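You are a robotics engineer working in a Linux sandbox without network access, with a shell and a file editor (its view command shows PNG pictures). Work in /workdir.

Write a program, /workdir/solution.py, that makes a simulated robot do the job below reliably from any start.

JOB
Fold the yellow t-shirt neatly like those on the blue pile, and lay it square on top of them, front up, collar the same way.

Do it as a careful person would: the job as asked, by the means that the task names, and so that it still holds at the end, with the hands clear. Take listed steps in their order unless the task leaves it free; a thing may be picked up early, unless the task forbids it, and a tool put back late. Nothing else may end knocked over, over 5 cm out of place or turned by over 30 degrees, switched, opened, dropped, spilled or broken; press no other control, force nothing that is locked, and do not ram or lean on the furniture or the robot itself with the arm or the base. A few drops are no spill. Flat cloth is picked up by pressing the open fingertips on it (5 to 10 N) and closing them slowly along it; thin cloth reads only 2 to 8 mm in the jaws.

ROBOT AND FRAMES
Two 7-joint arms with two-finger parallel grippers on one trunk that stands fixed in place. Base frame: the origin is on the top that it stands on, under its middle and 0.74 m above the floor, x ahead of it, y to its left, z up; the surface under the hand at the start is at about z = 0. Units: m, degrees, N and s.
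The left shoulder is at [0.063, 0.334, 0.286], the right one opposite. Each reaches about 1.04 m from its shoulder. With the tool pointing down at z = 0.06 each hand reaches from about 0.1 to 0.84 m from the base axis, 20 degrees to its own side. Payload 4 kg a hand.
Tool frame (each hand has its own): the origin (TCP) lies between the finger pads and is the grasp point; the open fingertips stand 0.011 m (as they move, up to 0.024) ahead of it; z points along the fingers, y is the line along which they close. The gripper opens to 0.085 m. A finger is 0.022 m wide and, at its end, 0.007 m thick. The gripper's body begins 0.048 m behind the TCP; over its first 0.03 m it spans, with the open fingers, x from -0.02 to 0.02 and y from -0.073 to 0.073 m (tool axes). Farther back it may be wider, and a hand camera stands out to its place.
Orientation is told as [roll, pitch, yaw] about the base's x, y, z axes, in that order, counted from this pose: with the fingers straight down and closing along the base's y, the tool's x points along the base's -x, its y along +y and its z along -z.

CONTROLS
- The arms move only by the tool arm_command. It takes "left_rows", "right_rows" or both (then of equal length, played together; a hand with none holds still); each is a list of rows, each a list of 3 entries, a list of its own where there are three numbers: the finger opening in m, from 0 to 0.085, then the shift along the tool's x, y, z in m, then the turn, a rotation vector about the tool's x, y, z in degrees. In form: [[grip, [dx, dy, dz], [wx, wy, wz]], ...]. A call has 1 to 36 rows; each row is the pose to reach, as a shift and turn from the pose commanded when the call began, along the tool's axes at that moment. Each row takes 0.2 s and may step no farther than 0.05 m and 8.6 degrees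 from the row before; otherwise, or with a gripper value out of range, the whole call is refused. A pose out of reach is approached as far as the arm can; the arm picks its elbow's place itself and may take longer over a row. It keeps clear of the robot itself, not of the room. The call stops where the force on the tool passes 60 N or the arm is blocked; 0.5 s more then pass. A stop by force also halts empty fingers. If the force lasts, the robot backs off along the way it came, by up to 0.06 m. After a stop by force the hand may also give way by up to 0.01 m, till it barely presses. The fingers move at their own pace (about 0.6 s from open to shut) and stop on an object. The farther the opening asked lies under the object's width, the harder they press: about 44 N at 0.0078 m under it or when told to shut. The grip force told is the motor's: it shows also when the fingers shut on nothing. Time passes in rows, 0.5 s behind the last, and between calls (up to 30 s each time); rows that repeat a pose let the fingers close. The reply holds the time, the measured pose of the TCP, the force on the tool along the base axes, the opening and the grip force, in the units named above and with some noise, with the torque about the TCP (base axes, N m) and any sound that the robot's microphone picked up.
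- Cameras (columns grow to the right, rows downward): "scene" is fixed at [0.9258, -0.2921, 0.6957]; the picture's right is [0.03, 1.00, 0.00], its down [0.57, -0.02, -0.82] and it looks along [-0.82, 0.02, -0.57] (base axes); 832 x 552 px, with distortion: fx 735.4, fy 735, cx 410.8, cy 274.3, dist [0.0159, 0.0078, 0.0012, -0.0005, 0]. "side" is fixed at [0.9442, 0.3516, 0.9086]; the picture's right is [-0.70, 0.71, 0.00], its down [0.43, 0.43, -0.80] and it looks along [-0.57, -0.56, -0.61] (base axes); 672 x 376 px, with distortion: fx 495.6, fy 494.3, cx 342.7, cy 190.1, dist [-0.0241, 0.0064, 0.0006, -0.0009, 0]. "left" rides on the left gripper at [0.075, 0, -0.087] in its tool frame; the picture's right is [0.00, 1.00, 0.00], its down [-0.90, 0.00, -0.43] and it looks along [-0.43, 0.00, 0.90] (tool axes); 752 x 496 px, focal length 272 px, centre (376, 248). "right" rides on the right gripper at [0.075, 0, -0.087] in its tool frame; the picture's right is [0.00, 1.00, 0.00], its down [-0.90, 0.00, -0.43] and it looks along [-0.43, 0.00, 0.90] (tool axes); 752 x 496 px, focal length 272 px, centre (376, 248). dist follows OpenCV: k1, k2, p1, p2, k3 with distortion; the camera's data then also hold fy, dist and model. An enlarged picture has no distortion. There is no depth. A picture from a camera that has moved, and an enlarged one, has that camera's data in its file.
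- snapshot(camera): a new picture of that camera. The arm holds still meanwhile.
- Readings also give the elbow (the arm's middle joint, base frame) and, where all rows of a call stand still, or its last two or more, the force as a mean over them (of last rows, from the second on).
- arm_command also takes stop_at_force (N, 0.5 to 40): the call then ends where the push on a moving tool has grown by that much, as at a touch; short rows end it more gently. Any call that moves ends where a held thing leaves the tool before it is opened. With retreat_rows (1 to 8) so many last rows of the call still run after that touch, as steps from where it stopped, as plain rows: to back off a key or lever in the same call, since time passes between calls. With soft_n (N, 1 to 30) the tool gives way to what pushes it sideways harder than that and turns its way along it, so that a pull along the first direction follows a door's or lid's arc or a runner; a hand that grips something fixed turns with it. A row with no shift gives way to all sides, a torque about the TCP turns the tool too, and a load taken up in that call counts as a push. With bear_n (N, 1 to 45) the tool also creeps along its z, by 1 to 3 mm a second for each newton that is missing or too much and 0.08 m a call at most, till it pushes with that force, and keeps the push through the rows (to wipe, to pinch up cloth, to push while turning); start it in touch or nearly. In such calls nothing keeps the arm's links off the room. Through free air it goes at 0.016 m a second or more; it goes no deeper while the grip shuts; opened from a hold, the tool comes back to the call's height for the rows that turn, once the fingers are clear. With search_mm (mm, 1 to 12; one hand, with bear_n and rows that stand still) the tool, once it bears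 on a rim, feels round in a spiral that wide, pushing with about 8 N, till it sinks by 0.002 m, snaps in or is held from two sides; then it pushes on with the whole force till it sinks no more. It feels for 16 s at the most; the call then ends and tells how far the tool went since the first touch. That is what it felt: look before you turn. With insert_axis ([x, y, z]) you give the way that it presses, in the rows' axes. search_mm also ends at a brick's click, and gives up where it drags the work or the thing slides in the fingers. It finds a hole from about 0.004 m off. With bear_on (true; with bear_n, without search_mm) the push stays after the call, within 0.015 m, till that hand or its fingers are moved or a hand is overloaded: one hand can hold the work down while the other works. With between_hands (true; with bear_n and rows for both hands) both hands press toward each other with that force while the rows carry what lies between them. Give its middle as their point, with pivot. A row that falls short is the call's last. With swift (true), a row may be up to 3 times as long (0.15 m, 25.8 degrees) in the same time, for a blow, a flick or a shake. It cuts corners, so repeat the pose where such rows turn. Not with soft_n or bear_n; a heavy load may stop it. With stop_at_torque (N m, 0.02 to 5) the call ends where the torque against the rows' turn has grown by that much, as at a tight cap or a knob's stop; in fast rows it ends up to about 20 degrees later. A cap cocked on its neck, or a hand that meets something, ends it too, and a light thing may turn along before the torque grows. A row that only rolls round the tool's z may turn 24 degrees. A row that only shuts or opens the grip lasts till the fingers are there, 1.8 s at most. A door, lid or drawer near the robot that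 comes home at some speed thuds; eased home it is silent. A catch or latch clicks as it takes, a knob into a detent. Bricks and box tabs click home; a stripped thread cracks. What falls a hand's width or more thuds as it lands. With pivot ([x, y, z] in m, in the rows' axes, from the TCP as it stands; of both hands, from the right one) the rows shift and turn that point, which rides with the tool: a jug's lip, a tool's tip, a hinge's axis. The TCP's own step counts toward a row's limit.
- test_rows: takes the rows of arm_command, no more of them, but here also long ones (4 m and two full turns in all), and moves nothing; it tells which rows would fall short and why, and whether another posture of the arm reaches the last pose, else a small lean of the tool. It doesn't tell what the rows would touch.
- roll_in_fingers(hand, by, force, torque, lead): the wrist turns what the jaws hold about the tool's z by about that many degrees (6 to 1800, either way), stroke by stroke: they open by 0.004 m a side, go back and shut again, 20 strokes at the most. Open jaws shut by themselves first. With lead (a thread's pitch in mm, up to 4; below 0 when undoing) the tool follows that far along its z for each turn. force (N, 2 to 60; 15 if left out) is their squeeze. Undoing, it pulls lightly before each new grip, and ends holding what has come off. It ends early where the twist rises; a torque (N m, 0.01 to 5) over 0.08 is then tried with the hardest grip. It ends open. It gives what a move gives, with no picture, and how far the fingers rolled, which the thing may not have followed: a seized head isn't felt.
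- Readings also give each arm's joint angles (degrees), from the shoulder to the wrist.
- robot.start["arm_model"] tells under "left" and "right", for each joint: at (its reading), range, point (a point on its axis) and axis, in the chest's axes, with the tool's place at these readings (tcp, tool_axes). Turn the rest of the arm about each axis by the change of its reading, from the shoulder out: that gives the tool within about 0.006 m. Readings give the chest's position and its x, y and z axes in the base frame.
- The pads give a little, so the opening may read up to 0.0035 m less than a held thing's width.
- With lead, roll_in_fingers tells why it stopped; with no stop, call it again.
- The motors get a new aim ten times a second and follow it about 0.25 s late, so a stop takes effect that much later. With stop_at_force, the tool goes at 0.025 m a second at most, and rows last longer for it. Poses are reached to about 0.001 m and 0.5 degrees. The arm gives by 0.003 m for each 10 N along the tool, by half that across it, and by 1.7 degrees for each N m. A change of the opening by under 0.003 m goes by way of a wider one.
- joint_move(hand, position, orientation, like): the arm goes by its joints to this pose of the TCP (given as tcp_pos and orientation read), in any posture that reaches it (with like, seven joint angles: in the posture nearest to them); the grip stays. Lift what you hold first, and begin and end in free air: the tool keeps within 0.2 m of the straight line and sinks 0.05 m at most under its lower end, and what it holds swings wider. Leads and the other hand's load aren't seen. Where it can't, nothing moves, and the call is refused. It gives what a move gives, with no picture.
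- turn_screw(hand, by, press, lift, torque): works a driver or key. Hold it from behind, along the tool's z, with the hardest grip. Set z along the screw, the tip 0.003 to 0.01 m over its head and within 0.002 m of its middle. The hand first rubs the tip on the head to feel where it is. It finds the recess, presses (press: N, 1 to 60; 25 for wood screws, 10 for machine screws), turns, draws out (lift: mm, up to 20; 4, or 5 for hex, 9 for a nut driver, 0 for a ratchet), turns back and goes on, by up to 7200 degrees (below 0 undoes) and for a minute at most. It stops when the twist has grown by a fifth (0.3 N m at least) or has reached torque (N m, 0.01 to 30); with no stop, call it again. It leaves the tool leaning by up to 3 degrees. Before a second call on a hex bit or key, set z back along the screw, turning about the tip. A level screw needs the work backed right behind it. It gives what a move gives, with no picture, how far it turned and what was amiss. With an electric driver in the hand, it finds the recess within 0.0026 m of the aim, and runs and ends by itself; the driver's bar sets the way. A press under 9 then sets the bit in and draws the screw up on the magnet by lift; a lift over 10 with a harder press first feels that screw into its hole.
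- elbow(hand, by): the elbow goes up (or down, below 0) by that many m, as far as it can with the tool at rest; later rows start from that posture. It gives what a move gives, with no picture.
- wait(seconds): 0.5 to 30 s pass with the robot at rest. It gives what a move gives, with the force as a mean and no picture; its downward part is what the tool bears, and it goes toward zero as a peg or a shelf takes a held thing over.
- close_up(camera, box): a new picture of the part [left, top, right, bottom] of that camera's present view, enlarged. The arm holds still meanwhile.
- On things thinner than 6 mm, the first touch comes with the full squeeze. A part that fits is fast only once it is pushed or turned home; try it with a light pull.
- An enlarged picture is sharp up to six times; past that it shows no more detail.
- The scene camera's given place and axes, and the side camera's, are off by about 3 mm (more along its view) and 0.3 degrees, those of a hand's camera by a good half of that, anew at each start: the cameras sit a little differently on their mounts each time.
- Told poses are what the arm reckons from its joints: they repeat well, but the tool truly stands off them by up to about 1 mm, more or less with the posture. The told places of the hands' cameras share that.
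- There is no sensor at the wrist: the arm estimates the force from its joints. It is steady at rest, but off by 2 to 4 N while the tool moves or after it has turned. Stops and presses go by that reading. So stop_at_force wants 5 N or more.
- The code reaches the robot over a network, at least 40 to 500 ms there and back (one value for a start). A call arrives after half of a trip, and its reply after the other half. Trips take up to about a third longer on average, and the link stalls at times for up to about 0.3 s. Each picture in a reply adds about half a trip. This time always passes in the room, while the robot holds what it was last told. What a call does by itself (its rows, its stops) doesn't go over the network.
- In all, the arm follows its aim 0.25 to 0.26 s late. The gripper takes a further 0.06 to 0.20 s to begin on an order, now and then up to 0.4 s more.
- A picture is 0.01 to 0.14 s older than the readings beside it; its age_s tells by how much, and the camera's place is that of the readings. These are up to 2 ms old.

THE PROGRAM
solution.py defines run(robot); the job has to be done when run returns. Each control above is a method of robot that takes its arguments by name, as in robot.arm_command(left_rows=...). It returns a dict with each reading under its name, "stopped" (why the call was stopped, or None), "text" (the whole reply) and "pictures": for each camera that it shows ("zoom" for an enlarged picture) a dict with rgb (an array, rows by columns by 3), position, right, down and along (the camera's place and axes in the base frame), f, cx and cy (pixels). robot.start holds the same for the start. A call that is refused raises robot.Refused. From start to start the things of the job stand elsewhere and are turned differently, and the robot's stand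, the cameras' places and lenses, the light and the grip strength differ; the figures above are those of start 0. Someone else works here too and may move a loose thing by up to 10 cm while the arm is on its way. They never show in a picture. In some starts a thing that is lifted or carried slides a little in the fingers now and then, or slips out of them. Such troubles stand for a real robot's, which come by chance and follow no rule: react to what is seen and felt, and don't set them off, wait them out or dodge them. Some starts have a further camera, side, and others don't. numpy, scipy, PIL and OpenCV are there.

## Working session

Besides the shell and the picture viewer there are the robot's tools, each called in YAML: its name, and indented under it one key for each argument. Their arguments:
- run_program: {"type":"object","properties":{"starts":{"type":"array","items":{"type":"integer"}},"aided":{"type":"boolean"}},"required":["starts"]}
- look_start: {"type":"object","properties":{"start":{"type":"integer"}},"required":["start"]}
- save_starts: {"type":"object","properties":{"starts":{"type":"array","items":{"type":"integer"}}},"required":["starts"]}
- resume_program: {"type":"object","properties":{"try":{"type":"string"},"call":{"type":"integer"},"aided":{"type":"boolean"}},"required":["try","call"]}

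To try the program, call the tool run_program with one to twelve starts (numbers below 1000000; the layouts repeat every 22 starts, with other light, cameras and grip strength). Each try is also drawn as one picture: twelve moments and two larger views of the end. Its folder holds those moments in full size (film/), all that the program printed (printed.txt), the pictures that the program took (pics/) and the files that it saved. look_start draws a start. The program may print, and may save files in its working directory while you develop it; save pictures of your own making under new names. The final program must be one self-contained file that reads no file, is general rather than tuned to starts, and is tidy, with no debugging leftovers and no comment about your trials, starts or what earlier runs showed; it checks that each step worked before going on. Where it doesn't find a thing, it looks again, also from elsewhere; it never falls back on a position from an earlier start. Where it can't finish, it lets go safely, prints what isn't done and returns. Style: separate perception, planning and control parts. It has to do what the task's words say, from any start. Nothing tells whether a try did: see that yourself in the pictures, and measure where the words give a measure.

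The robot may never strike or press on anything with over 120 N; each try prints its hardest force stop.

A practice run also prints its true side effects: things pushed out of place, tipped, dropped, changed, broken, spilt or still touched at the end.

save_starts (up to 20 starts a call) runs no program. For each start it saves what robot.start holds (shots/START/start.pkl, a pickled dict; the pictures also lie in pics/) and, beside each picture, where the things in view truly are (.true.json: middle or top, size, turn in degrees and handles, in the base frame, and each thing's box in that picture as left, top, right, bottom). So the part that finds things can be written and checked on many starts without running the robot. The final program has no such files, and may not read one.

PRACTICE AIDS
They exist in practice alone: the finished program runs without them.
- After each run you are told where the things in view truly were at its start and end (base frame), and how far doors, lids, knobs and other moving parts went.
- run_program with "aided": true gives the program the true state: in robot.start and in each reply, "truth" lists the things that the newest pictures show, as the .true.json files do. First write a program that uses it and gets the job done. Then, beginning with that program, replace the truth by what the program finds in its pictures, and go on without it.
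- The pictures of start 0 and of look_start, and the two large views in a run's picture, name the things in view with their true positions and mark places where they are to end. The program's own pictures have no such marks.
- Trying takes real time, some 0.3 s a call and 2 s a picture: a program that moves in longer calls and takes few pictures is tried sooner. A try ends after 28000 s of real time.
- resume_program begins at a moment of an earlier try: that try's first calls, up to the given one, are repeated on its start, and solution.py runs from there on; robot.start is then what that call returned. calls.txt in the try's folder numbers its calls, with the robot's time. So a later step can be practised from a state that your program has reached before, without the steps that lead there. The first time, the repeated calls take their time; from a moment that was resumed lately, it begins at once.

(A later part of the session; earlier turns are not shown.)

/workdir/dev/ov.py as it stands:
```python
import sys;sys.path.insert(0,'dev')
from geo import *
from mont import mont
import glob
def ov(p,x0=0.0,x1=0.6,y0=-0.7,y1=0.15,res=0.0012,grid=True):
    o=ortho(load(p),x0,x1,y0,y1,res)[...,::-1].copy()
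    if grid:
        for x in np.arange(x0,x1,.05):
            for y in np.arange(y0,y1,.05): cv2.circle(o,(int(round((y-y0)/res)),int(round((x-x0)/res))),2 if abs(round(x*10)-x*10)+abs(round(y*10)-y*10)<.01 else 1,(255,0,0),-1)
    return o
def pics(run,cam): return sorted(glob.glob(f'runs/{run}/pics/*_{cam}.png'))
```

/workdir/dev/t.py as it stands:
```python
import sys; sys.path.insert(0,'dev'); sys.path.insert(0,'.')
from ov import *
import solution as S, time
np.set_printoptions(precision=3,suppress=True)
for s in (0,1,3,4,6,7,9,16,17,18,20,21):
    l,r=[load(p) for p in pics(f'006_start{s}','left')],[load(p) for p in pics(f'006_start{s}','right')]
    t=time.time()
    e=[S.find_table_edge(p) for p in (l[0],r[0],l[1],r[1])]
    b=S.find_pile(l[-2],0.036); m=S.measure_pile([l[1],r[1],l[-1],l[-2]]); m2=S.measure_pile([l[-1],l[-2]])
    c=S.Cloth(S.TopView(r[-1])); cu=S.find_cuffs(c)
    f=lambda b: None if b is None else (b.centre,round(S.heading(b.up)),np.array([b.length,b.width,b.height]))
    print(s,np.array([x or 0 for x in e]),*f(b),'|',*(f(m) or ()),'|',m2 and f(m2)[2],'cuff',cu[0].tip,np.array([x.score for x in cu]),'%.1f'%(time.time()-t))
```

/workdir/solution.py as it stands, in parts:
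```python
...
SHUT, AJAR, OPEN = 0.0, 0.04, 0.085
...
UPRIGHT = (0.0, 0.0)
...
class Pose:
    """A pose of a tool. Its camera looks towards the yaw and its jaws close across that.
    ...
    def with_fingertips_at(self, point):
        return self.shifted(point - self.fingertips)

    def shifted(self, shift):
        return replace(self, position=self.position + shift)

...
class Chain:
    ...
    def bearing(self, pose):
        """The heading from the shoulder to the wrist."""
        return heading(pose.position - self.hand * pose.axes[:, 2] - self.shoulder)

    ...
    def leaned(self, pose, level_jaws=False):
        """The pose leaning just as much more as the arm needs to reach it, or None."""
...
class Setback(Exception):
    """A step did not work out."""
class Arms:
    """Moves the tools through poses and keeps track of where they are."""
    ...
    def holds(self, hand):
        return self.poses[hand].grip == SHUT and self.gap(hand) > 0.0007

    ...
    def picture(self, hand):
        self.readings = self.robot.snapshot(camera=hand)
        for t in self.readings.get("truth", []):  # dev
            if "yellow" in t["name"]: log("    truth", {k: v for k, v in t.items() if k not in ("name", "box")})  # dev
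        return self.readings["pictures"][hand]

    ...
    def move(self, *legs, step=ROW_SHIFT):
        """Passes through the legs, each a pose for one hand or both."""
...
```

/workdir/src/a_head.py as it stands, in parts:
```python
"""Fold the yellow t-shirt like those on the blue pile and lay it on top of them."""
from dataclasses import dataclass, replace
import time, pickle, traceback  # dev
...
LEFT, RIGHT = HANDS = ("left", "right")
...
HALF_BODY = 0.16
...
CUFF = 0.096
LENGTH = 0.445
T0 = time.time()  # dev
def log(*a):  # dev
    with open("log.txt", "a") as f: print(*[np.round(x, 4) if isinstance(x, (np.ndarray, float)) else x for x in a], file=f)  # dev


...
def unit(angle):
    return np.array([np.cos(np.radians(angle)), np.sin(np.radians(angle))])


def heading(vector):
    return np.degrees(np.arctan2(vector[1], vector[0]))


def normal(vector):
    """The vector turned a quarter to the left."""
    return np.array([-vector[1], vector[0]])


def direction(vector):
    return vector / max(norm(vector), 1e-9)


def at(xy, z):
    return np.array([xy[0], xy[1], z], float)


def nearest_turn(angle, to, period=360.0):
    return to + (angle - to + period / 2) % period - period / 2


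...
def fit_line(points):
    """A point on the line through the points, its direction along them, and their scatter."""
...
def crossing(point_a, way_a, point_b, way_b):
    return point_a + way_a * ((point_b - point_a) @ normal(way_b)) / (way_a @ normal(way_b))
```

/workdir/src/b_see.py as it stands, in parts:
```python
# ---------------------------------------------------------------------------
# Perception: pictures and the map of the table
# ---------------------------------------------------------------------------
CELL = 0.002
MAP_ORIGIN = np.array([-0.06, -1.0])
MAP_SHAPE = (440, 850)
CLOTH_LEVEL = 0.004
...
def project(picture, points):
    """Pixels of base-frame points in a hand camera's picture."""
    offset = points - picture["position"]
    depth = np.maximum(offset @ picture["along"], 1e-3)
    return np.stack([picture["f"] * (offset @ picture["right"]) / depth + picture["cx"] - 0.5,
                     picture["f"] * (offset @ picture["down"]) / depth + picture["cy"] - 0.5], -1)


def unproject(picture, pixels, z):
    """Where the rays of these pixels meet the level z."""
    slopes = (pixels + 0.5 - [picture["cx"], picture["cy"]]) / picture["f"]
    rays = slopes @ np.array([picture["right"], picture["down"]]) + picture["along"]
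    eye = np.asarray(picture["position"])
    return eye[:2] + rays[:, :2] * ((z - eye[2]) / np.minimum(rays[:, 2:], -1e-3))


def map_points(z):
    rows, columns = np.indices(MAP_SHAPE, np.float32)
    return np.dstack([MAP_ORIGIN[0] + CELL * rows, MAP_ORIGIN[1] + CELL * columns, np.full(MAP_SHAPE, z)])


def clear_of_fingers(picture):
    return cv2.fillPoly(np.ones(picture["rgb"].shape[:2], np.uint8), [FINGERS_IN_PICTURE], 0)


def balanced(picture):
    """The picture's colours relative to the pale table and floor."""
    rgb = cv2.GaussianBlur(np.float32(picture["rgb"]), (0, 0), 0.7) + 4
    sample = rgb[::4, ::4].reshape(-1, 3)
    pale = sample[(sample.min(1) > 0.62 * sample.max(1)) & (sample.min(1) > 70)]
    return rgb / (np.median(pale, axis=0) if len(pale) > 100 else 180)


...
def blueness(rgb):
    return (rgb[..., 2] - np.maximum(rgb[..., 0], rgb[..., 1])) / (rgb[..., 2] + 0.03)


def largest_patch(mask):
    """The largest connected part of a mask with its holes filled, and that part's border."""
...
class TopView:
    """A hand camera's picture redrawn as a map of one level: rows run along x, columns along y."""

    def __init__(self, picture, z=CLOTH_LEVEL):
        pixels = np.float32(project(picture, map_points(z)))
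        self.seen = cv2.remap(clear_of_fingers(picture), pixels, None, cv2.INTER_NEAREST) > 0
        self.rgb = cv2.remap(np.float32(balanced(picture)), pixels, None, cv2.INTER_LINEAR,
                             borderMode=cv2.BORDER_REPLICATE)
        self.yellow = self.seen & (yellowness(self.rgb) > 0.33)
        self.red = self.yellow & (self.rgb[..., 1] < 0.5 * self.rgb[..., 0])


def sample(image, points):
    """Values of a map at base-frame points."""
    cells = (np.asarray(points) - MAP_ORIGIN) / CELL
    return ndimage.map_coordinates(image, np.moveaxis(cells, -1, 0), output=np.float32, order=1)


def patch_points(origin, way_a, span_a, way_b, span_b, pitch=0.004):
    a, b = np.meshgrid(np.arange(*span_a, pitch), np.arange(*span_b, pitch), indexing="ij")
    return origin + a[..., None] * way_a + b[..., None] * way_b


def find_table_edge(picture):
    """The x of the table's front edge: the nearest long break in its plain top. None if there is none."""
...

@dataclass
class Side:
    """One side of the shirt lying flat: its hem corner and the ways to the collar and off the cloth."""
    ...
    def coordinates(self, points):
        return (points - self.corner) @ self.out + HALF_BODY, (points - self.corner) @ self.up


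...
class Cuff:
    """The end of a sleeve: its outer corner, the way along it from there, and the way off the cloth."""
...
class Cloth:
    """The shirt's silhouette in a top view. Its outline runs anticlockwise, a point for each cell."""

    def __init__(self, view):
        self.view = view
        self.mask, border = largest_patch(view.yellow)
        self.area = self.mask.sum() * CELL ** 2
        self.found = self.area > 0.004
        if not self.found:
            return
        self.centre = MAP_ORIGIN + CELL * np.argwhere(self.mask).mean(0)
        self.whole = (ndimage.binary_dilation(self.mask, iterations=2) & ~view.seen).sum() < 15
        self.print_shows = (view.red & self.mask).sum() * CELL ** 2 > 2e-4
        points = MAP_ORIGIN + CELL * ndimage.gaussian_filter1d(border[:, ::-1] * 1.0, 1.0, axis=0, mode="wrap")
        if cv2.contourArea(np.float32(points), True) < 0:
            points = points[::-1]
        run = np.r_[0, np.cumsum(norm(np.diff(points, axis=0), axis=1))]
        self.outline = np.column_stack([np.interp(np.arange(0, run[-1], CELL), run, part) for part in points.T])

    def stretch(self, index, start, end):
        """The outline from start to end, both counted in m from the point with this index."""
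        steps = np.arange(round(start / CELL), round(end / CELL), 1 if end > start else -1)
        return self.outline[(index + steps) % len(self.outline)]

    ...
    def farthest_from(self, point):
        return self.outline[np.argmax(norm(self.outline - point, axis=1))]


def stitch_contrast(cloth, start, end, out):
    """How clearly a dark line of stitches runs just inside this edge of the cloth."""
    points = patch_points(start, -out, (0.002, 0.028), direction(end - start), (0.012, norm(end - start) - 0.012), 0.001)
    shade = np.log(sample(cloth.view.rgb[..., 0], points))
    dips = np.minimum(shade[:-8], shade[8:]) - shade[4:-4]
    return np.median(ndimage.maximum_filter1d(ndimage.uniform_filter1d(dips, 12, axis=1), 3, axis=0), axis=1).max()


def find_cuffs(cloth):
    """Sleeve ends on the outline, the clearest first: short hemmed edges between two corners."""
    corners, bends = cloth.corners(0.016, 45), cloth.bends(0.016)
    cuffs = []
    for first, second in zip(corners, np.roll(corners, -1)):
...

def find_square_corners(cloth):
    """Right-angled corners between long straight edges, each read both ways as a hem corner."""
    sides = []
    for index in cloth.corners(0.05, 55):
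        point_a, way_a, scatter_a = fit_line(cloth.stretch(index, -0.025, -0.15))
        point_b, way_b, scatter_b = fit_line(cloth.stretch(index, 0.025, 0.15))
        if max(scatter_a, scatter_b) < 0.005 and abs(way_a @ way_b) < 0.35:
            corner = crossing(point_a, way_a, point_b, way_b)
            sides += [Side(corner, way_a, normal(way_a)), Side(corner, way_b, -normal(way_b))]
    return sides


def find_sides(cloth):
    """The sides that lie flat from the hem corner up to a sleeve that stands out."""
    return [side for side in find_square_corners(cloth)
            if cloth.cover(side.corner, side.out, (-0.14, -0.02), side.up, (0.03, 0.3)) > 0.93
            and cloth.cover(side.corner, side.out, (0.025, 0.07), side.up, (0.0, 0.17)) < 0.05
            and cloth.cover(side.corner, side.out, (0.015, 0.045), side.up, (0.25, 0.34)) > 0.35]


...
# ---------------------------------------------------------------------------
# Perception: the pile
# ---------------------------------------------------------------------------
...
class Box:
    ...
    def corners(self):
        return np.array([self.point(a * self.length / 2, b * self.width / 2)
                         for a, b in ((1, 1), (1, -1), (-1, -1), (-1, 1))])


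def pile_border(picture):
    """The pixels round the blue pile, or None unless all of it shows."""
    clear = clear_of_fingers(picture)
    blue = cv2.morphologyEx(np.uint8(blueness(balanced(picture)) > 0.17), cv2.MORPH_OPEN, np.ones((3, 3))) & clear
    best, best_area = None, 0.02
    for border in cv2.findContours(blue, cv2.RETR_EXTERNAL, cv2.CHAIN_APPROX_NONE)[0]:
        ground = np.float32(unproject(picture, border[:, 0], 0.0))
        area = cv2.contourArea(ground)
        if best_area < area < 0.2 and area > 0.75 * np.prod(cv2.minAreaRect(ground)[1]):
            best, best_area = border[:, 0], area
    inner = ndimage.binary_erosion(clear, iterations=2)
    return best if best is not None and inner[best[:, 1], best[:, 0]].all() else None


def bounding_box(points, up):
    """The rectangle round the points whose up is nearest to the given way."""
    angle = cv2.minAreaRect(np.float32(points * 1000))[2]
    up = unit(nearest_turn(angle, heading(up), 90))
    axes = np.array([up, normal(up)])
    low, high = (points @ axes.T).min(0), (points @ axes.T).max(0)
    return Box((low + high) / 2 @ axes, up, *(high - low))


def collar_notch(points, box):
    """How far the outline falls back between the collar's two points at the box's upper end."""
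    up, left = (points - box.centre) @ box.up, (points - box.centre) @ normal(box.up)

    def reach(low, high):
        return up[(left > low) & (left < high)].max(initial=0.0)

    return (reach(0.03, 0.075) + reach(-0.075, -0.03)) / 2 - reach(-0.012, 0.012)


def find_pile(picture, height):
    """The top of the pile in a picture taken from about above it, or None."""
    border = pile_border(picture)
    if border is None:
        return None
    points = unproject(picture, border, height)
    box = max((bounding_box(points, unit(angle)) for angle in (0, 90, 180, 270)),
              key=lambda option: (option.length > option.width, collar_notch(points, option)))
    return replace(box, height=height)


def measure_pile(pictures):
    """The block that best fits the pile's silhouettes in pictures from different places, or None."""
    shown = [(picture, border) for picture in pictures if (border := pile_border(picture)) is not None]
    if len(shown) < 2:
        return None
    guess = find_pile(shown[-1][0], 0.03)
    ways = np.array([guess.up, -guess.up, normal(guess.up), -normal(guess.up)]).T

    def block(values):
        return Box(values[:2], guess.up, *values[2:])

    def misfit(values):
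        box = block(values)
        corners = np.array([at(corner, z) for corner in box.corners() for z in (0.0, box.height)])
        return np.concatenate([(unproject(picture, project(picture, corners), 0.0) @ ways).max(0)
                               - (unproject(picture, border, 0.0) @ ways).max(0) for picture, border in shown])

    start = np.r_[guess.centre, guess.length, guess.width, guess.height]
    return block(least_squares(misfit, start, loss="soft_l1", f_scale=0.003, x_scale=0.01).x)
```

View /workdir/dev/m.png

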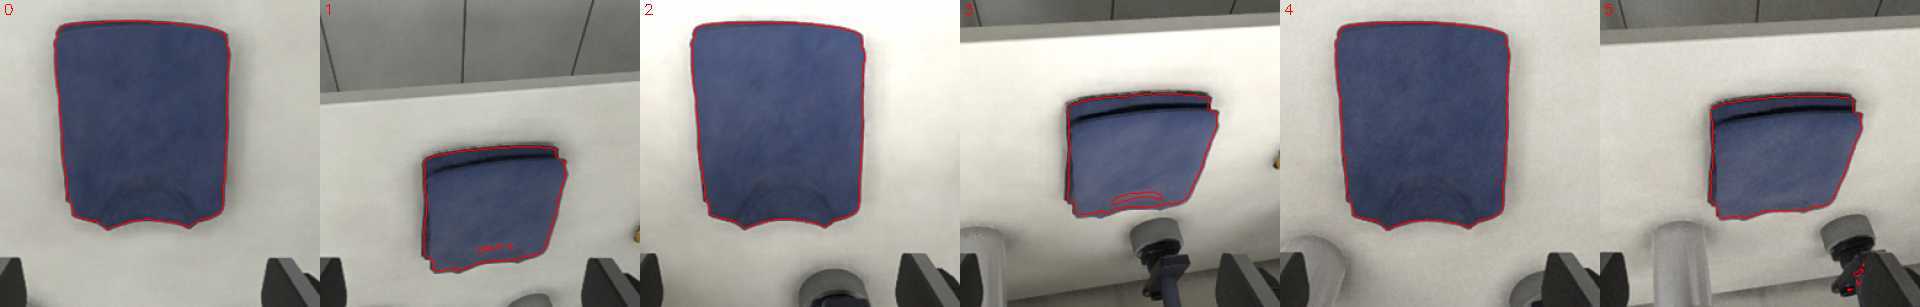

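```bash
cd /workdir; python3 - <<'E'
s=open('src/b_see.py').read()
# cloth: cut at the table's edge
s=s.replace('''    def __init__(self, view):
        self.view = view
        self.mask, border = largest_patch(view.yellow)
''','''    def __init__(self, view, table_edge):
        self.view = view
        on_table = MAP_ORIGIN[0] + CELL * np.arange(MAP_SHAPE[0]) < table_edge + 0.06
        self.mask, border = largest_patch(view.yellow & on_table[:, None])
''')
s=s.replace('''        return self.outline[np.argmax(norm(self.outline - point, axis=1))]
''','''        return self.outline[np.argmax(norm(self.outline - point, axis=1))]

    def rim(self, start, way):
        """Where the cloth ends on the way from a point inside it."""
        points = start + np.arange(0, 0.5, 0.001)[:, None] * way
        return points[np.argmax(sample(self.mask, points) < 0.5)]

    def unmoved_at(self, point, view):
        """Whether a newer view shows the cloth round this point where it was."""
        points = patch_points(point, unit(0), (-0.05, 0.05), unit(90), (-0.05, 0.05))
        both = np.minimum(sample(self.view.seen, points), sample(view.seen, points)) > 0.5
        changed = np.abs(sample(self.view.yellow, points) - sample(view.yellow, points)) > 0.5
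        log("    changed", float((changed & both).sum() / max(both.sum(), 1)), "seen", float(both.mean()))  # dev
        return (changed & both).sum() <= 0.2 * both.sum()
''')
s=s.replace('''def find_square_corners(cloth):''','''def find_far_cuff(cloth, held):
    """The sleeve end of a shirt that has been drawn out by its other sleeve."""
    tip = cloth.farthest_from(held)
    pull = direction(tip - held)
    for cuff in find_cuffs(cloth):
        if cuff.out @ pull > 0.6 and norm(cuff.tip + CUFF / 2 * cuff.along - tip) < 0.065:
            return cuff
    along = normal(pull) * np.sign((cloth.centre - tip) @ normal(pull))
    return Cuff(tip, along, pull, -np.inf)


def find_hem(cloth, out):
    """The two corners of a hem that lies straight and faces about this way, anticlockwise, or None."""
    corners = cloth.corners(0.04, 55)
    for first, second in zip(corners, np.roll(corners, -1)):
        run = (second - first) % len(cloth.outline) * CELL
        if abs(run - 2 * HALF_BODY) > 0.07:
            continue
        _, way, scatter = fit_line(cloth.stretch(first, 0.015, run - 0.015))
        if scatter < 0.012 and -normal(way) @ out > 0.6:
            return [Side(sharp_corner(cloth, first), normal(way), -way), Side(sharp_corner(cloth, second), normal(way), way)]
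    return None


def sharp_corner(cloth, index):
    """Where the two edges that meet near this point of the outline would cross."""
    before, after = fit_line(cloth.stretch(index, -0.012, -0.06)), fit_line(cloth.stretch(index, 0.012, 0.06))
    return crossing(*before[:2], *after[:2]) if abs(before[1] @ after[1]) < 0.7 else cloth.outline[index]


def find_square_corners(cloth):''')
i=s.index('def find_sides'); j=s.index('# ---------------------------------------------------------------------------\n# Perception: the pile')
s=s[:i]+'''def find_side(cloth, up, out):
    """The side of the shirt that lies straight and runs about these ways, or None."""
    sides = [side for side in find_square_corners(cloth) if side.up @ up > 0.75 and side.out @ out > 0.75]
    return min(sides, key=lambda side: side.corner @ up, default=None)


def find_sleeve(cloth, side):
    """The end of the sleeve on this side, or None if the sleeve does not lie spread out."""
    across, up = side.coordinates(cloth.outline)
    tip = cloth.outline[np.argmax(np.where((up > 0.2) & (up < 0.42), across + 0.2 * up, -np.inf))]
    if side.coordinates(tip)[0] < HALF_BODY + 0.04:
        return None
    for cuff in find_cuffs(cloth):
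        if norm(cuff.tip - tip) < 0.03:
            return cuff
    return Cuff(tip, direction(-side.out - 1.7 * side.up), direction(1.7 * side.out - side.up), -np.inf)


'''+s[j:]
i=s.index('def pile_border'); j=s.index('def bounding_box')
s=s[:i]+'''def pile_border(picture):
    """The pixels round the blue pile, or None unless all of it shows."""
    inner = ndimage.binary_erosion(clear_of_fingers(picture), iterations=2)
    blue = ndimage.binary_erosion(blueness(balanced(picture)) > 0.17)
    best, best_area = None, 0.02
    for border in cv2.findContours(np.uint8(ndimage.binary_dilation(blue, iterations=3)),
                                   cv2.RETR_EXTERNAL, cv2.CHAIN_APPROX_NONE)[0]:
        pixels = border[:, 0]
        ground = np.float32(unproject(picture, pixels, 0.0))
        area = cv2.contourArea(ground)
        if (best_area < area < 0.15 and area > 0.75 * np.prod(cv2.minAreaRect(ground)[1])
                and inner[pixels[:, 1], pixels[:, 0]].all()):
            best, best_area = pixels, area
    return best


'''+s[j:]
s=s.replace('''def collar_notch(points, box):''','''def fitted_box(cloth, up):
    """The rectangle that the cloth's edges follow, leaving out what sticks out."""
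    box = bounding_box(cloth.outline, up)
    shares = np.linspace(-0.4, 0.4, 17)
    for _ in range(2):
        left = normal(box.up)
        sides = [np.array([cloth.rim(box.point(share * box.length, 0), way) for share in shares]) for way in (left, -left)]
        ends = [np.array([cloth.rim(box.point(0, share * box.width), way) for share in shares]) for way in (box.up, -box.up)]
        up = direction(fit_line(sides[0])[1] + fit_line(sides[1])[1])
        top, bottom = np.median(ends @ up, axis=1)
        high, low = np.median(sides @ normal(up), axis=1)
        box = Box((top + bottom) / 2 * up + (high + low) / 2 * normal(up), up, top - bottom, high - low)
    return box


def collar_notch(points, box):''')
s=s.replace('''                         for a, b in ((1, 1), (1, -1), (-1, -1), (-1, 1))])
''','''                         for a, b in ((1, 1), (1, -1), (-1, -1), (-1, 1))])

    def beyond(self, points):
        """How far the points reach past the upper, lower, left and right edge."""
        ways = np.array([self.up, -self.up, normal(self.up), -normal(self.up)])
        return ((points - self.centre) @ ways.T).max(0) - np.repeat([self.length, self.width], 2) / 2
''')
s=s.replace("# Perception: the pile","# Perception: folded shirts")
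open('src/b_see.py','w').write(s)
E
cat > src/d_plan.py <<'E'


# ---------------------------------------------------------------------------
# Planning: looks, pinches and the ways of the hands
# ---------------------------------------------------------------------------

INSET = 0.014
CORNER_INSET = 0.02
FINGER_WIDTH = 0.022
SLEEVE_HOLD = (0.223, 0.325)
HEM_HOLD = (HALF_BODY - INSET, CORNER_INSET)
SIDE_HOLD_SPAN = 0.314


def view_pose(chain, target, height):
    """A pose from which the hand's camera sees the table round the target."""
    sideways = target[1] - chain.shoulder[1]
    x = max(target[0] + 0.015, chain.shoulder[0] + np.sqrt(max(0.28 ** 2 - sideways ** 2, 0.15 ** 2)))
    return Pose([x, target[1], height], 180, OPEN, (np.degrees(np.arctan2(target[0] + 0.015 - x, height + 0.09)), 0))


@dataclass
class Pinch:
    """A grip on the cloth just inside an edge: out is the heading off the cloth, level the height of its support."""
    point: np.ndarray
    out: float
    yaw: float
    lean: np.ndarray = UPRIGHT
    level: float = 0.0
    opening: float = AJAR

    def pose(self, height, grip):
        """The pose with the lowest edge of the shut fingertips this far over the support."""
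        slant = np.radians(norm(self.lean))
        point = self.point + 0.006 * np.sin(2 * slant) * direction(np.array(self.lean))
        tips = at(point, self.level + height + FINGER_WIDTH / 2 * np.sin(slant))
        return Pose(tips, self.yaw, grip, self.lean).with_fingertips_at(tips)

    def approach(self):
        """Down onto the cloth, a light press, then shut."""
        return [self.pose(height, grip) for height, grip in (
            (0.01, self.opening), (0.004, self.opening), (-0.0025, self.opening), (0.0, SHUT), (0.0, SHUT))]


def plan_pinch(chain, point, out, yaw_near, leeway=30, lean=0.0, level=0.0):
    """The most upright pinch across the edge that the arm reaches with both fingertips down, or None."""
    options = []
    for turn in range(-leeway, leeway + 1, 5):
        yaw = nearest_turn(heading(out) + 90, yaw_near, 180) + turn
        pinch = Pinch(point, heading(out) + turn, yaw, lean * unit(yaw), level)
        for _ in range(3):
            pose = chain.leaned(pinch.pose(0.0, SHUT), level_jaws=True)
            if pose is None:
                break
            pinch.lean = pose.lean
        if pose and 15 < yaw - chain.bearing(pose) < 345 and -55 < pinch.lean @ unit(yaw) < 25:
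            options.append((abs(turn) + 2 * norm(pinch.lean), turn, pinch))
    return min(options)[2] if options else None


def cuff_point(cuff):
    return cuff.tip + CORNER_INSET * cuff.along - INSET * cuff.out


def fold_legs(pinches, hinge, out, height, start=0):
    """The way on which the hands turn a flap over the line through the hinge; out points to the flap."""
    legs = []
    for angle in (angle for angle in (25, 55, 90, 125, 155, 180) if angle >= start):
        leg, share = {}, angle / 180
        for hand, pinch in pinches.items():
            length = (pinch.point - hinge) @ out
            swing = 2 * nearest_turn(heading(out) - pinch.out, 0)
            lean = np.array(pinch.lean) * (1 - share * max(0, 1 - 20 / max(norm(pinch.lean), 1)))
            tips = at(pinch.point - length * (1 - np.cos(np.radians(angle))) * out,
                      height * min(2 * share, 1) + 0.75 * length * np.sin(np.radians(angle)))
            leg[hand] = Pose(tips, pinch.yaw + share * swing, SHUT, lean).with_fingertips_at(tips)
        legs.append(leg)
    return legs


class Workplace:
    """The free part of the table to the right of the pile, and the ways of the hands over it."""

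    def __init__(self, edge, pile, right_shoulder):
        self.edge = edge
        self.end = min(pile.corners()[:, 1].min() - 0.028, 0.1)
        self.middle = np.array([edge - 0.17, self.end - 0.28])
        self.near_fold_x = min(edge - 0.22, 0.23)
        # The first fold runs far enough in for the far sleeve to lie on the table, and past the right arm's foot.
        sleeve_y = min(self.end - 0.15, -0.16)
        anchor = np.array([edge - 0.335, sleeve_y])
        anchor[0] = max(anchor[0], right_shoulder[0] + 0.03)
        slant = max(0.0, heading([sleeve_y - right_shoulder[1], right_shoulder[0] + 0.056 - anchor[0]]))
        up = unit(90 + min(slant, 15))
        out = -normal(up)
        self.far_side = Side(anchor - 0.3 * up + (pile.width / 2 + HALF_BODY) * out, up, out)

    def draw_out(self):
        """The right hand lifts the shirt by one point and trails it down along the table."""
        return [{RIGHT: Pose([self.middle[0], self.end - back, z], 90)}
                for back, z in ((0.03, 0.51), (0.13, 0.42), (0.24, 0.28), (0.4, 0.13), (0.52, 0.06))]

    def spread_by_sleeves(self):
        """Both hands hang the shirt in front of the table and draw it in over the edge."""
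        return [{LEFT: Pose([self.edge + x, self.middle[1] + 0.21, z], 180, SHUT, (0, -lean)),
                 RIGHT: Pose([self.edge + x, self.middle[1] - 0.21, z], 90)}
                for x, z, lean in ((-0.12, 0.2, 0), (0.02, 0.43, 10), (0.05, 0.3, 10), (-0.15, 0.26, 20), (-0.27, 0.2, 28))]

    def side_hold(self, sleeve, hem):
        """The left hand at the sleeve, the right one as near to its place at the hem as the cloth lets it."""
        offset = hem - sleeve
        offset[1] = -np.sqrt(max(SIDE_HOLD_SPAN ** 2 - offset[0] ** 2 - offset[2] ** 2, 0.2 ** 2))
        return {LEFT: Pose(sleeve, 90, SHUT, (-8, -28)), RIGHT: Pose(sleeve + SIDE_HOLD_SPAN * direction(offset), 90)}

    def turn_over(self, half_width):
        """Hanging from one side, the shirt is drawn in over the table's edge, face down."""
        sleeve = self.far_side.point(-half_width, SLEEVE_HOLD[1])
        hem = self.far_side.point(-half_width + 0.04, HEM_HOLD[1])
        lift = {LEFT: Pose([self.edge - 0.2, self.end - 0.04, 0.36], 150, SHUT, (0, -20)),
                RIGHT: Pose([self.edge - 0.02, self.end - 0.26, 0.28], 135)}
        hanging = [self.side_hold(at([self.edge + x, sleeve[1]], z + 0.09), at([self.edge + x, 0], z))
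                   for x, z in ((0.03, 0.4), (0.06, 0.24), (-0.12, 0.19))]
        return [lift, *hanging, self.side_hold(at(sleeve, 0.22), at(hem, 0.145))]

    def set_down(self, hands):
        """Hands that hold the shirt bring all of it over the table and lower it."""
        sideways = {LEFT: 0.12, RIGHT: -0.12}
        return [{hand: Pose([self.edge - 0.22, self.middle[1] + sideways[hand] + y, z], 135) for hand in hands}
                for y, z in ((0.1, 0.42), (-0.05, 0.12))]


def bundle_pinches(bundle, cloth, pile):
    """Pinches through all layers at the two corners of the collar end; the outer fingertips reach lower."""
    side = -1 if normal(pile.up)[1] < 0 else 1
    pinches = {}
    for hand, left in ((LEFT, -side), (RIGHT, side)):
        rim = cloth.rim(bundle.point(0, left * (bundle.width / 2 - 0.024)), bundle.up)
        opening, inset, tip, level = VARIANT  # dev
        pinches[hand] = Pinch(rim - inset * bundle.up, heading(bundle.up), nearest_turn(heading(bundle.up) + 90, 180),
                              -8 * left * normal(bundle.up) - tip * bundle.up, level, opening)
    return pinches


def pile_legs(pinches, bundle, pile):
    """The bundle is lifted by its collar end, turned, and laid on the pile with its fold first."""
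    turn = nearest_turn(heading(-pile.up) - heading(bundle.up), 0)

    def leg(centre, share, back, z, lean):
        """The bundle turned by that share, its fold end at the centre, its held end that far back and up."""
        up = unit(heading(bundle.up) + share * turn)
        poses = {}
        for hand, pinch in pinches.items():
            offset = pinch.point - bundle.point(-bundle.length / 2, 0)
            length, left = offset @ bundle.up, offset @ normal(bundle.up)
            tips = at(centre + left * normal(up) - back * length * up, z + (1 - abs(back)) * length)
            poses[hand] = Pose(tips, pinch.yaw + share * turn, SHUT,
                               -10 * np.sign(left) * normal(up) - lean * up).with_fingertips_at(tips)
        return poses

    start, goal = bundle.point(-bundle.length / 2, 0), pile.point(-bundle.length / 2 - 0.003, 0)
    lean = 15 if pile.corners()[:, 0].min() < 0.16 else 0
    return [leg(start, 0, -0.6, 0.035, 0), leg(bundle.point(0.06, 0), 0, 0, pile.height + 0.04, 0),
            leg(goal - 0.025 * pile.up, 1, 0, pile.height + 0.03, 0),
            leg(goal - 0.025 * pile.up, 1, 0, pile.height - 0.02, 0),
            leg(goal - 0.02 * pile.up, 1, 0.5, pile.height + 0.005, lean / 2),
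            leg(goal - 0.015 * pile.up, 1, 0.9, pile.height + 0.015, lean),
            leg(goal, 1, 1, pile.height + 0.012, lean)]
E
cat > src/f_job.py <<'E'


# ---------------------------------------------------------------------------
# Control: the job
# ---------------------------------------------------------------------------

class Missed(Setback):
    """A step failed before it disturbed the shirt, so it can simply be tried again."""


class Job:
    def __init__(self, robot):
        self.arms = Arms(robot)
        self.chains = self.arms.chains
        self.start_pictures = [robot.start["pictures"][hand] for hand in HANDS if hand in robot.start["pictures"]]
        self.edge = self.pile = self.place = None
        self.next_hold = None

    # Looking

    def view(self, hand, target, height):
        """A picture of the table round the target, taken with the other hand out of the way unless it holds on."""
        other = RIGHT if hand == LEFT else LEFT
        leg = {hand: view_pose(self.chains[hand], target, height)}
        if self.arms.poses[other].grip != SHUT:
            y = max(target[1] + 0.35, 0.1) if other == LEFT else min(target[1] - 0.35, -0.3)
            leg[other] = Pose([0.36, y, 0.33], 180, OPEN)
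        self.arms.move(leg)
        return self.arms.picture(hand)

    def cloth_in(self, picture, level=CLOTH_LEVEL):
        cloth = Cloth(TopView(picture, level), self.edge)
        if not cloth.found:
            raise Setback("the shirt is not where it should be")
        return cloth

    def look(self, hand, target, height, level=CLOTH_LEVEL):
        """The shirt near the target; a second look is taken if the first one does not show all of it."""
        cloth = self.cloth_in(self.view(hand, target, height), level)
        if not cloth.whole and norm(cloth.centre - target) > 0.03:
            cloth = self.cloth_in(self.view(hand, cloth.centre, max(height, 0.42)), level)
        return cloth

    def survey(self):
        """Finds the table's edge and measures the pile."""
        self.arms.swing(LEFT, Pose([0.36, 0.2, 0.38], 180, OPEN, (-5, 0)))
        self.arms.swing(RIGHT, Pose([0.36, -0.3, 0.42], 180, OPEN, (-3, 0)))
        pictures = self.start_pictures + [self.arms.picture(hand) for hand in (RIGHT, LEFT)]
        edges = [edge for edge in map(find_table_edge, pictures) if edge]
        pile = measure_pile(pictures)
        for hand, target in ((LEFT, (0.3, 0.0)), (LEFT, (0.3, 0.45)), (LEFT, (0.5, 0.2)), (RIGHT, (0.4, -0.6))):
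            if pile and edges:
                break
            pictures.append(self.view(hand, target, 0.42))
            edges += filter(None, [find_table_edge(pictures[-1])])
            pile = measure_pile(pictures)
        if not (pile and edges):
            raise Missed("the pile or the table's edge is not to be seen")
        pictures.append(self.view(LEFT, pile.centre, 0.33))
        self.edge, self.pile = np.median(edges), measure_pile(pictures)
        log("edge", edges, "pile", self.pile)  # dev

    def locate_pile(self):
        for shift in ((0, 0), (0, 0.12), (0.08, -0.1), (-0.08, 0)):
            pile = find_pile(self.view(LEFT, self.pile.centre + shift, 0.38), self.pile.height)
            if pile and pile.length * pile.width > 0.85 * self.pile.length * self.pile.width:
                self.pile = pile
                log("pile", pile)  # dev
                return True
        return False

    def find_shirt(self):
        for hand, target in ((RIGHT, self.place.middle), (RIGHT, (0.3, -0.65)), (LEFT, self.pile.centre)):
            cloth = Cloth(TopView(self.view(hand, target, 0.42)), self.edge)
            if cloth.found:
                return self.look(RIGHT, cloth.centre, 0.28 if cloth.area < 0.05 else 0.42)
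        raise Missed("the shirt is not to be seen")

    # Gripping

    def pinch(self, cloth, pinches):
        """Takes hold of the cloth, after a last look whether it still lies as it did."""
        if not all(pinches.values()):
            raise Setback("the place to grip is out of reach")
        log("pinch", pinches)  # dev
        self.arms.move({hand: pinch.pose(0.1, pinch.opening) for hand, pinch in pinches.items()})
        hand, pinch = list(pinches.items())[-1]
        if not cloth.unmoved_at(pinch.point, TopView(self.arms.picture(hand), cloth.view.level)):
            raise Missed("the shirt has moved")
        self.arms.move(*(dict(zip(pinches, poses)) for poses in zip(*(pinch.approach() for pinch in pinches.values()))))
        if not all(map(self.arms.holds, pinches)):
            self.release(pinches)
            raise Missed("the fingers shut on nothing")

    def carry(self, *legs, **options):
        self.arms.move(*legs, **options)
        if any(self.arms.poses[hand].grip == SHUT and not self.arms.holds(hand) for hand in HANDS):
            raise Setback("the shirt slipped out of the fingers")

    def release(self, hands, away=(0, 0)):
        opened = {hand: replace(self.arms.poses[hand], grip=AJAR) for hand in hands}
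        self.arms.move(opened, *({hand: pose.shifted(at(away, z)) for hand, pose in opened.items()} for z in (0.02, 0.11)))

    def let_go(self):
        """Lays down whatever is held and takes both hands up and clear."""
        holding = [hand for hand in HANDS if self.arms.holds(hand)]
        for hand in HANDS:
            if hand not in holding[-1:]:
                with suppress(Setback):
                    self.release([hand])
                self.arms.swing(hand, Pose([0.36, 0.25 if hand == LEFT else -0.65, 0.33], 180))
        for hand in holding[-1:]:
            with suppress(Setback):
                self.arms.move(*self.place.set_down([hand]))
            with suppress(Setback):
                self.release([hand])
            self.arms.swing(hand, Pose([0.36, self.arms.poses[hand].position[1], 0.33], 180))

    # The steps

    def take_sleeve(self):
        """Draws the shirt out along the table, by one end after the other, until the right hand has a sleeve."""
        self.place = Workplace(self.edge, self.pile, self.chains[RIGHT].shoulder)
        for _ in range(6):
            cloth = self.find_shirt()
            pinch, is_sleeve = first_hold(self.chains[RIGHT], cloth, self.next_hold, self.edge, self.pile)
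            self.pinch(cloth, {RIGHT: pinch})
            self.next_hold = None
            self.locate_pile()
            self.place = Workplace(self.edge, self.pile, self.chains[RIGHT].shoulder)
            aside = Pose([0.36, self.place.end + 0.28, 0.33], 180, OPEN)
            self.carry({RIGHT: pinch.pose(0.18, SHUT), LEFT: aside}, *self.place.draw_out())
            if is_sleeve:
                return
            self.release([RIGHT])
            self.next_hold = np.array([self.place.middle[0], self.place.end])
        raise Setback("no sleeve came free")

    def spread(self):
        """Takes the other sleeve too and lays the body out flat."""
        cloth = self.cloth_in(self.view(LEFT, self.place.middle + (0, 0.15), 0.25))
        cuff = find_far_cuff(cloth, self.arms.poses[RIGHT].position[:2])
        log("far cuff", cuff)  # dev
        self.pinch(cloth, {LEFT: plan_pinch(self.chains[LEFT], cuff_point(cuff), cuff.out, 170)})
        self.carry(*self.place.spread_by_sleeves())
        front_up = self.cloth_in(self.arms.picture(LEFT), 0.05).print_shows
        self.release([RIGHT])
        if not front_up:
            self.carry({LEFT: Pose([self.edge - 0.22, self.place.end - 0.03, 0.05], 180)})
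            self.next_hold = self.arms.poses[LEFT].position[:2]
            self.release([LEFT])
            raise Setback("the hands had the sleeves the wrong way round")

    def turn_over(self):
        """Takes the hem corner under the held sleeve and lays the shirt face down."""
        cloth = self.cloth_in(self.view(RIGHT, self.place.middle + (0.08, 0), 0.28))
        hem = find_hem(cloth, unit(0))
        log("hem", hem)  # dev
        if not hem:
            raise Setback("the hem does not lie straight")
        self.pinch(cloth, {RIGHT: plan_pinch(self.chains[RIGHT], hem[1].point(*HEM_HOLD), hem[1].out, 180)})
        self.carry(*self.place.turn_over(self.pile.width / 2))

    def far_side(self, cloth):
        side = find_side(cloth, self.place.far_side.up, self.place.far_side.out)
        log("side", side, "want", self.place.far_side)  # dev
        if not side or cloth.print_shows:
            raise Setback("the shirt does not lie flat on its face")
        return side

    def fold_near_side(self):
        """Draws the shirt in until the far sleeve is on the table, then lays the held side over the back."""
        goal = self.place.far_side
        side = self.far_side(self.cloth_in(self.arms.picture(LEFT)))
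        for _ in range(3):
            at_hem, at_sleeve = ((side.point(HALF_BODY, up) - goal.corner) @ goal.out for up in (0.0, 0.3))
            log("drag", at_hem, at_sleeve)  # dev
            if at_sleeve < 0.008:
                break
            sleeve, hem = (self.arms.poses[hand].position for hand in HANDS)
            pull = np.array([-0.3, 0, 0.85])
            self.carry(self.place.side_hold(sleeve + min(at_sleeve, 0.07) * pull, hem + np.clip(at_hem, 0, 0.07) * pull))
            side = self.far_side(self.cloth_in(self.arms.picture(LEFT)))
        held = {hand: Pinch(side.point(-across, up), heading(-side.out) + slant, heading(side.up) + slant, lean)
                for hand, (across, up), slant, lean in ((LEFT, SLEEVE_HOLD, 30, (-5, -10)), (RIGHT, HEM_HOLD, 0, UPRIGHT))}
        self.carry(*fold_legs(held, side.point(-self.pile.width / 2, 0), -side.out, 0.012, start=90), step=0.035)
        self.release(HANDS, 0.015 * side.out)

    def fold_far_side(self):
        """Pulls the shirt clear of the robot by its far side and lays that side over the back."""
        cloth = self.look(RIGHT, self.place.far_side.point(0.07, LENGTH / 2), 0.42)
        side = self.far_side(cloth)
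        cuff = find_sleeve(cloth, side)
        widths = np.array([norm(cloth.rim(side.point(0, up), -side.out) - side.point(0, up)) for up in np.linspace(0.04, 0.38, 8)])
        log("cuff", cuff, cuff and side.coordinates(cuff.tip), "half widths", widths)  # dev
        if not cuff or np.abs(widths - self.pile.width / 2).max() > 0.045:
            raise Setback("the first fold is not straight")
        pinches = {LEFT: plan_pinch(self.chains[LEFT], cuff_point(cuff), cuff.out, 90),
                   RIGHT: plan_pinch(self.chains[RIGHT], side.point(*HEM_HOLD), side.out, 90)}
        self.pinch(cloth, pinches)
        goal = Side(np.array([self.place.near_fold_x + widths.mean() + HALF_BODY, side.point(0, 0)[1]]), unit(90), unit(0))
        goal.corner[0] = max(goal.corner[0], side.corner[0], side.point(HALF_BODY, 0.3)[0])
        turn = 90 - heading(side.up)
        pulled = {hand: replace(pinch, point=goal.point(*side.coordinates(pinch.point)), out=pinch.out + turn,
                                yaw=pinch.yaw + turn) for hand, pinch in pinches.items()}
        hinge = goal.point(self.pile.width / 2 + 0.6 * (self.pile.width / 2 - widths.mean()), 0)
        self.carry({hand: pinch.pose(0.012, SHUT) for hand, pinch in pulled.items()},
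                   *fold_legs(pulled, hinge, goal.out, 0.016), step=0.035)
        self.release(HANDS, -0.015 * goal.out)
        self.expected = goal.point(0, LENGTH / 2)

    def fold_in_half(self):
        """Lays the hem on the shoulders."""
        cloth = self.look(RIGHT, self.expected, 0.33, 0.008)
        strip = fitted_box(cloth, unit(90))
        log("strip", strip, strip.beyond(cloth.outline))  # dev
        if abs(strip.width - self.pile.width) > 0.04 or abs(strip.length - LENGTH) > 0.05:
            raise Setback("the sides are not folded to the pile's width")
        left = normal(strip.up)
        inner = cloth.rim(cloth.rim(strip.point(0, strip.width / 2 - 0.025), -strip.up) + 0.022 * strip.up - 0.03 * left, left)
        outer = cloth.rim(cloth.rim(strip.point(0.04 - strip.length / 2, 0), -left) + 0.024 * left, -strip.up)
        pinches = {LEFT: plan_pinch(self.chains[LEFT], inner - INSET * left, left, 90, 0, -30, 0.001),
                   RIGHT: plan_pinch(self.chains[RIGHT], outer + INSET * strip.up, -strip.up, 180, 0, 8, 0.001)}
        self.pinch(cloth, pinches)
        self.carry(*fold_legs(pinches, strip.point(-0.003, 0), -strip.up, 0.026), step=0.04)
        self.release(HANDS, 0.015 * strip.up)
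        self.expected = strip.point(strip.length / 4, 0)

    def lay_on_pile(self):
        if not self.locate_pile():
            raise Missed("the pile is not to be seen")
        cloth = self.look(RIGHT, self.expected, 0.28, 0.012)
        bundle = fitted_box(cloth, unit(90))
        log("bundle", bundle, bundle.beyond(cloth.outline))  # dev
        self.arms.picture("scene")  # dev
        pinches = bundle_pinches(bundle, cloth, self.pile)
        self.pinch(cloth, pinches)
        legs = pile_legs(pinches, bundle, self.pile)
        self.carry(*legs[:3], step=0.04)
        self.arms.picture("scene"); self.arms.picture(LEFT); self.arms.picture(RIGHT)  # dev
        self.carry(*legs[3:], step=0.03)
        self.release(HANDS, 0.01 * self.pile.up)

    def check(self):
        cloth = self.look(LEFT, self.pile.centre, 0.33, self.pile.height + 0.01)
        log("result", self.pile.beyond(cloth.outline), fitted_box(cloth, self.pile.up), cloth.print_shows)  # dev
        self.arms.picture("scene")  # dev


def run(robot):
    job = Job(robot)
    global VARIANT  # dev
    VARIANT = [(0.05, 0.017, 12, 0.002), (0.04, 0.014, 0, 0.002), (0.06, 0.021, 10, 0.001)][int(abs(robot.start["right_tcp_pos"][0]) * 1000) % 3]  # dev
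    log("variant", VARIANT)  # dev
    steps = [job.survey, job.take_sleeve, job.spread, job.turn_over, job.fold_near_side, job.fold_far_side,
             job.fold_in_half, job.lay_on_pile, job.check]
    index = setbacks = 0
    while index < len(steps):
        try:
            log("=====", steps[index].__name__)  # dev
            steps[index]()
            index += 1
        except Setback as setback:
            print(f"Setback in {steps[index].__name__}: {setback}.")
            log(f"Setback in {steps[index].__name__}: {setback}.")  # dev
            setbacks += 1
            if not isinstance(setback, Missed) or setbacks > 3: return  # dev
E
python3 - <<'E'
s=open('/workdir/src/a_head.py').read()
s=s.replace("from dataclasses","from contextlib import suppress\nfrom dataclasses")
s=s.replace("T0 = time.time()  # dev","T0 = time.time(); np.set_printoptions(precision=3, suppress=True, legacy='1.25')  # dev")
open('/workdir/src/a_head.py','w').write(s)
s=open('/workdir/src/b_see.py').read()
s=s.replace('''    def __init__(self, picture, z=CLOTH_LEVEL):
        pixels = np.float32(project(picture, map_points(z)))''','''    def __init__(self, picture, level=CLOTH_LEVEL):
        self.level = level
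        pixels = np.float32(project(picture, map_points(level)))''')
s=s.replace("    points = unproject(picture, border, height)\n","    points = unproject(picture, border, height - RIM_DROP)\n")
s=s.replace("for z in (0.0, box.height)])","for z in (0.0, box.height - RIM_DROP)])")
s=s.replace("guess = find_pile(shown[-1][0], 0.03)","guess = find_pile(shown[-1][0], 0.04)")
s=s.replace('''@dataclass
class Box:''','''RIM_DROP = 0.01  # A folded shirt's rounded rim lies this far under its top.


@dataclass
class Box:''')
open('/workdir/src/b_see.py','w').write(s)
s=open('/workdir/src/d_plan.py').read()
s=s.replace('''def fold_legs(''','''def first_hold(chain, cloth, wanted, edge, pile):
    """A pinch on a shirt that lies anyhow, near the wanted point if there is one, and whether it takes a sleeve."""
    def pinch_at(point, out):
        on_pile = pile.beyond(point[None]).max() < 0.015
        if 0.14 < point[0] < edge - 0.005:
            return plan_pinch(chain, point, out, 140, 90, level=pile.height if on_pile else 0.0)
        return None

    far = norm(cloth.outline - cloth.centre, axis=1) if wanted is None else -norm(cloth.outline - wanted, axis=1)
    ends = cloth.outline[np.argsort(-far)]
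    for cuff in find_cuffs(cloth):
        log("cuff", cuff)  # dev
        if cuff.score > -1.0 and (wanted is None or norm(cuff.tip - ends[0]) < 0.12):
            pinch = pinch_at(cuff_point(cuff), cuff.out)
            if pinch:
                return pinch, True
    for end in ends[::5]:
        out = direction(end - cloth.centre)
        pinch = pinch_at(end - CORNER_INSET * out, out)
        if pinch:
            return pinch, False
    return None, False


def fold_legs(''')
open('/workdir/src/d_plan.py','w').write(s)
E
cat > build.py <<'E'
import sys,glob,re
s=''.join(open(f).read() for f in sorted(glob.glob('/workdir/src/*.py')))
if 'final' in sys.argv: s=''.join(l for l in s.splitlines(True) if not l.rstrip().endswith('# dev'))
open('/workdir/solution.py','w').write(s); compile(s,'s','exec'); print(len(s.splitlines()),'lines')
E
python3 build.py; sed -i "s/S.Cloth(S.TopView(r\[-1\]))/S.Cloth(S.TopView(r[-1]),0.52)/; s/0.036/0.042/; s/m=S.measure_pile(\[l\[1\],r\[1\],l\[-1\],l\[-2\]\])/m=S.measure_pile([l[0],r[0],l[1],r[1],l[-2]])/" dev/t.py; python3 dev/t.py
```

```text
1143 lines
0 [0.52  0.522 0.522 0.518] [0.346 0.125] -178 [0.227 0.187 0.042] | [0.346 0.128] -178 [0.223 0.186 0.048] | None cuff [ 0.327 -0.354] [-0.455 -1.555] 0.5
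1 [0.47  0.47  0.47  0.468] [0.292 0.125] -179 [0.225 0.187 0.042] | [0.294 0.126] -179 [0.225 0.187 0.043] | None cuff [ 0.299 -0.413] [ 0.199 -1.036 -1.422] 0.5
3 [0.468 0.466 0.468 0.468] [0.292 0.278] -178 [0.227 0.187 0.042] | [0.292 0.278] -178 [0.228 0.185 0.043] | None cuff [ 0.35 -0.2 ] [ 0.609 -1.502 -1.868] 0.4
4 [0.416 0.42  0.42  0.416] [0.245 0.075] -180 [0.225 0.187 0.042] | [0.244 0.077] -180 [0.222 0.178 0.048] | [0.231 0.197 0.03 ] cuff [ 0.294 -0.362] [-0.152 -0.854 -1.626] 0.4
6 [0.516 0.52  0.518 0.516] [0.344 0.022] -179 [0.226 0.187 0.042] | [0.344 0.025] -179 [0.223 0.186 0.047] | None cuff [ 0.235 -0.431] [ 0.57  -1.184] 0.4
7 [0.516 0.518 0.52  0.514] [0.344 0.326] -179 [0.224 0.186 0.042] | [0.345 0.326] -179 [0.222 0.182 0.046] | None cuff [ 0.358 -0.171] [-0.675 -1.576] 0.4
9 [0.468 0.472 0.47  0.466] [0.296 0.275] -179 [0.224 0.186 0.042] | [0.295 0.275] -179 [0.227 0.187 0.038] | None cuff [ 0.357 -0.16 ] [-0.033 -1.275 -1.974] 0.4
16 [0.418 0.418 0.388 0.418] [0.245 0.127] -178 [0.227 0.188 0.042] | [0.244 0.129] -178 [0.226 0.182 0.044] | [0.228 0.195 0.039] cuff [ 0.317 -0.385] [-0.49  -1.626] 0.4
17 [0.418 0.424 0.42  0.416] [0.245 0.173] -179 [0.226 0.187 0.042] | [0.245 0.175] -179 [0.223 0.18  0.045] | [0.228 0.195 0.037] cuff [ 0.283 -0.36 ] [ 0.358 -1.4   -1.548] 0.4
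18 [0.468 0.47  0.47  0.466] [0.294 0.275] -179 [0.226 0.187 0.042] | [0.293 0.275] -179 [0.229 0.188 0.038] | None cuff [ 0.351 -0.162] [ 0.296 -1.486] 0.4
20 [0.47  0.468 0.47  0.47 ] [0.293 0.025] -179 [0.227 0.188 0.042] | [0.293 0.026] -179 [0.227 0.189 0.041] | None cuff [ 0.311 -0.484] [ 0.068 -1.196 -1.389] 0.4
21 [0.466 0.47  0.468 0.468] [0.294 0.223] -179 [0.223 0.186 0.042] | [0.294 0.223] -179 [0.224 0.183 0.043] | None cuff [ 0.329 -0.313] [ 0.331 -0.977 -1.629] 0.4
```

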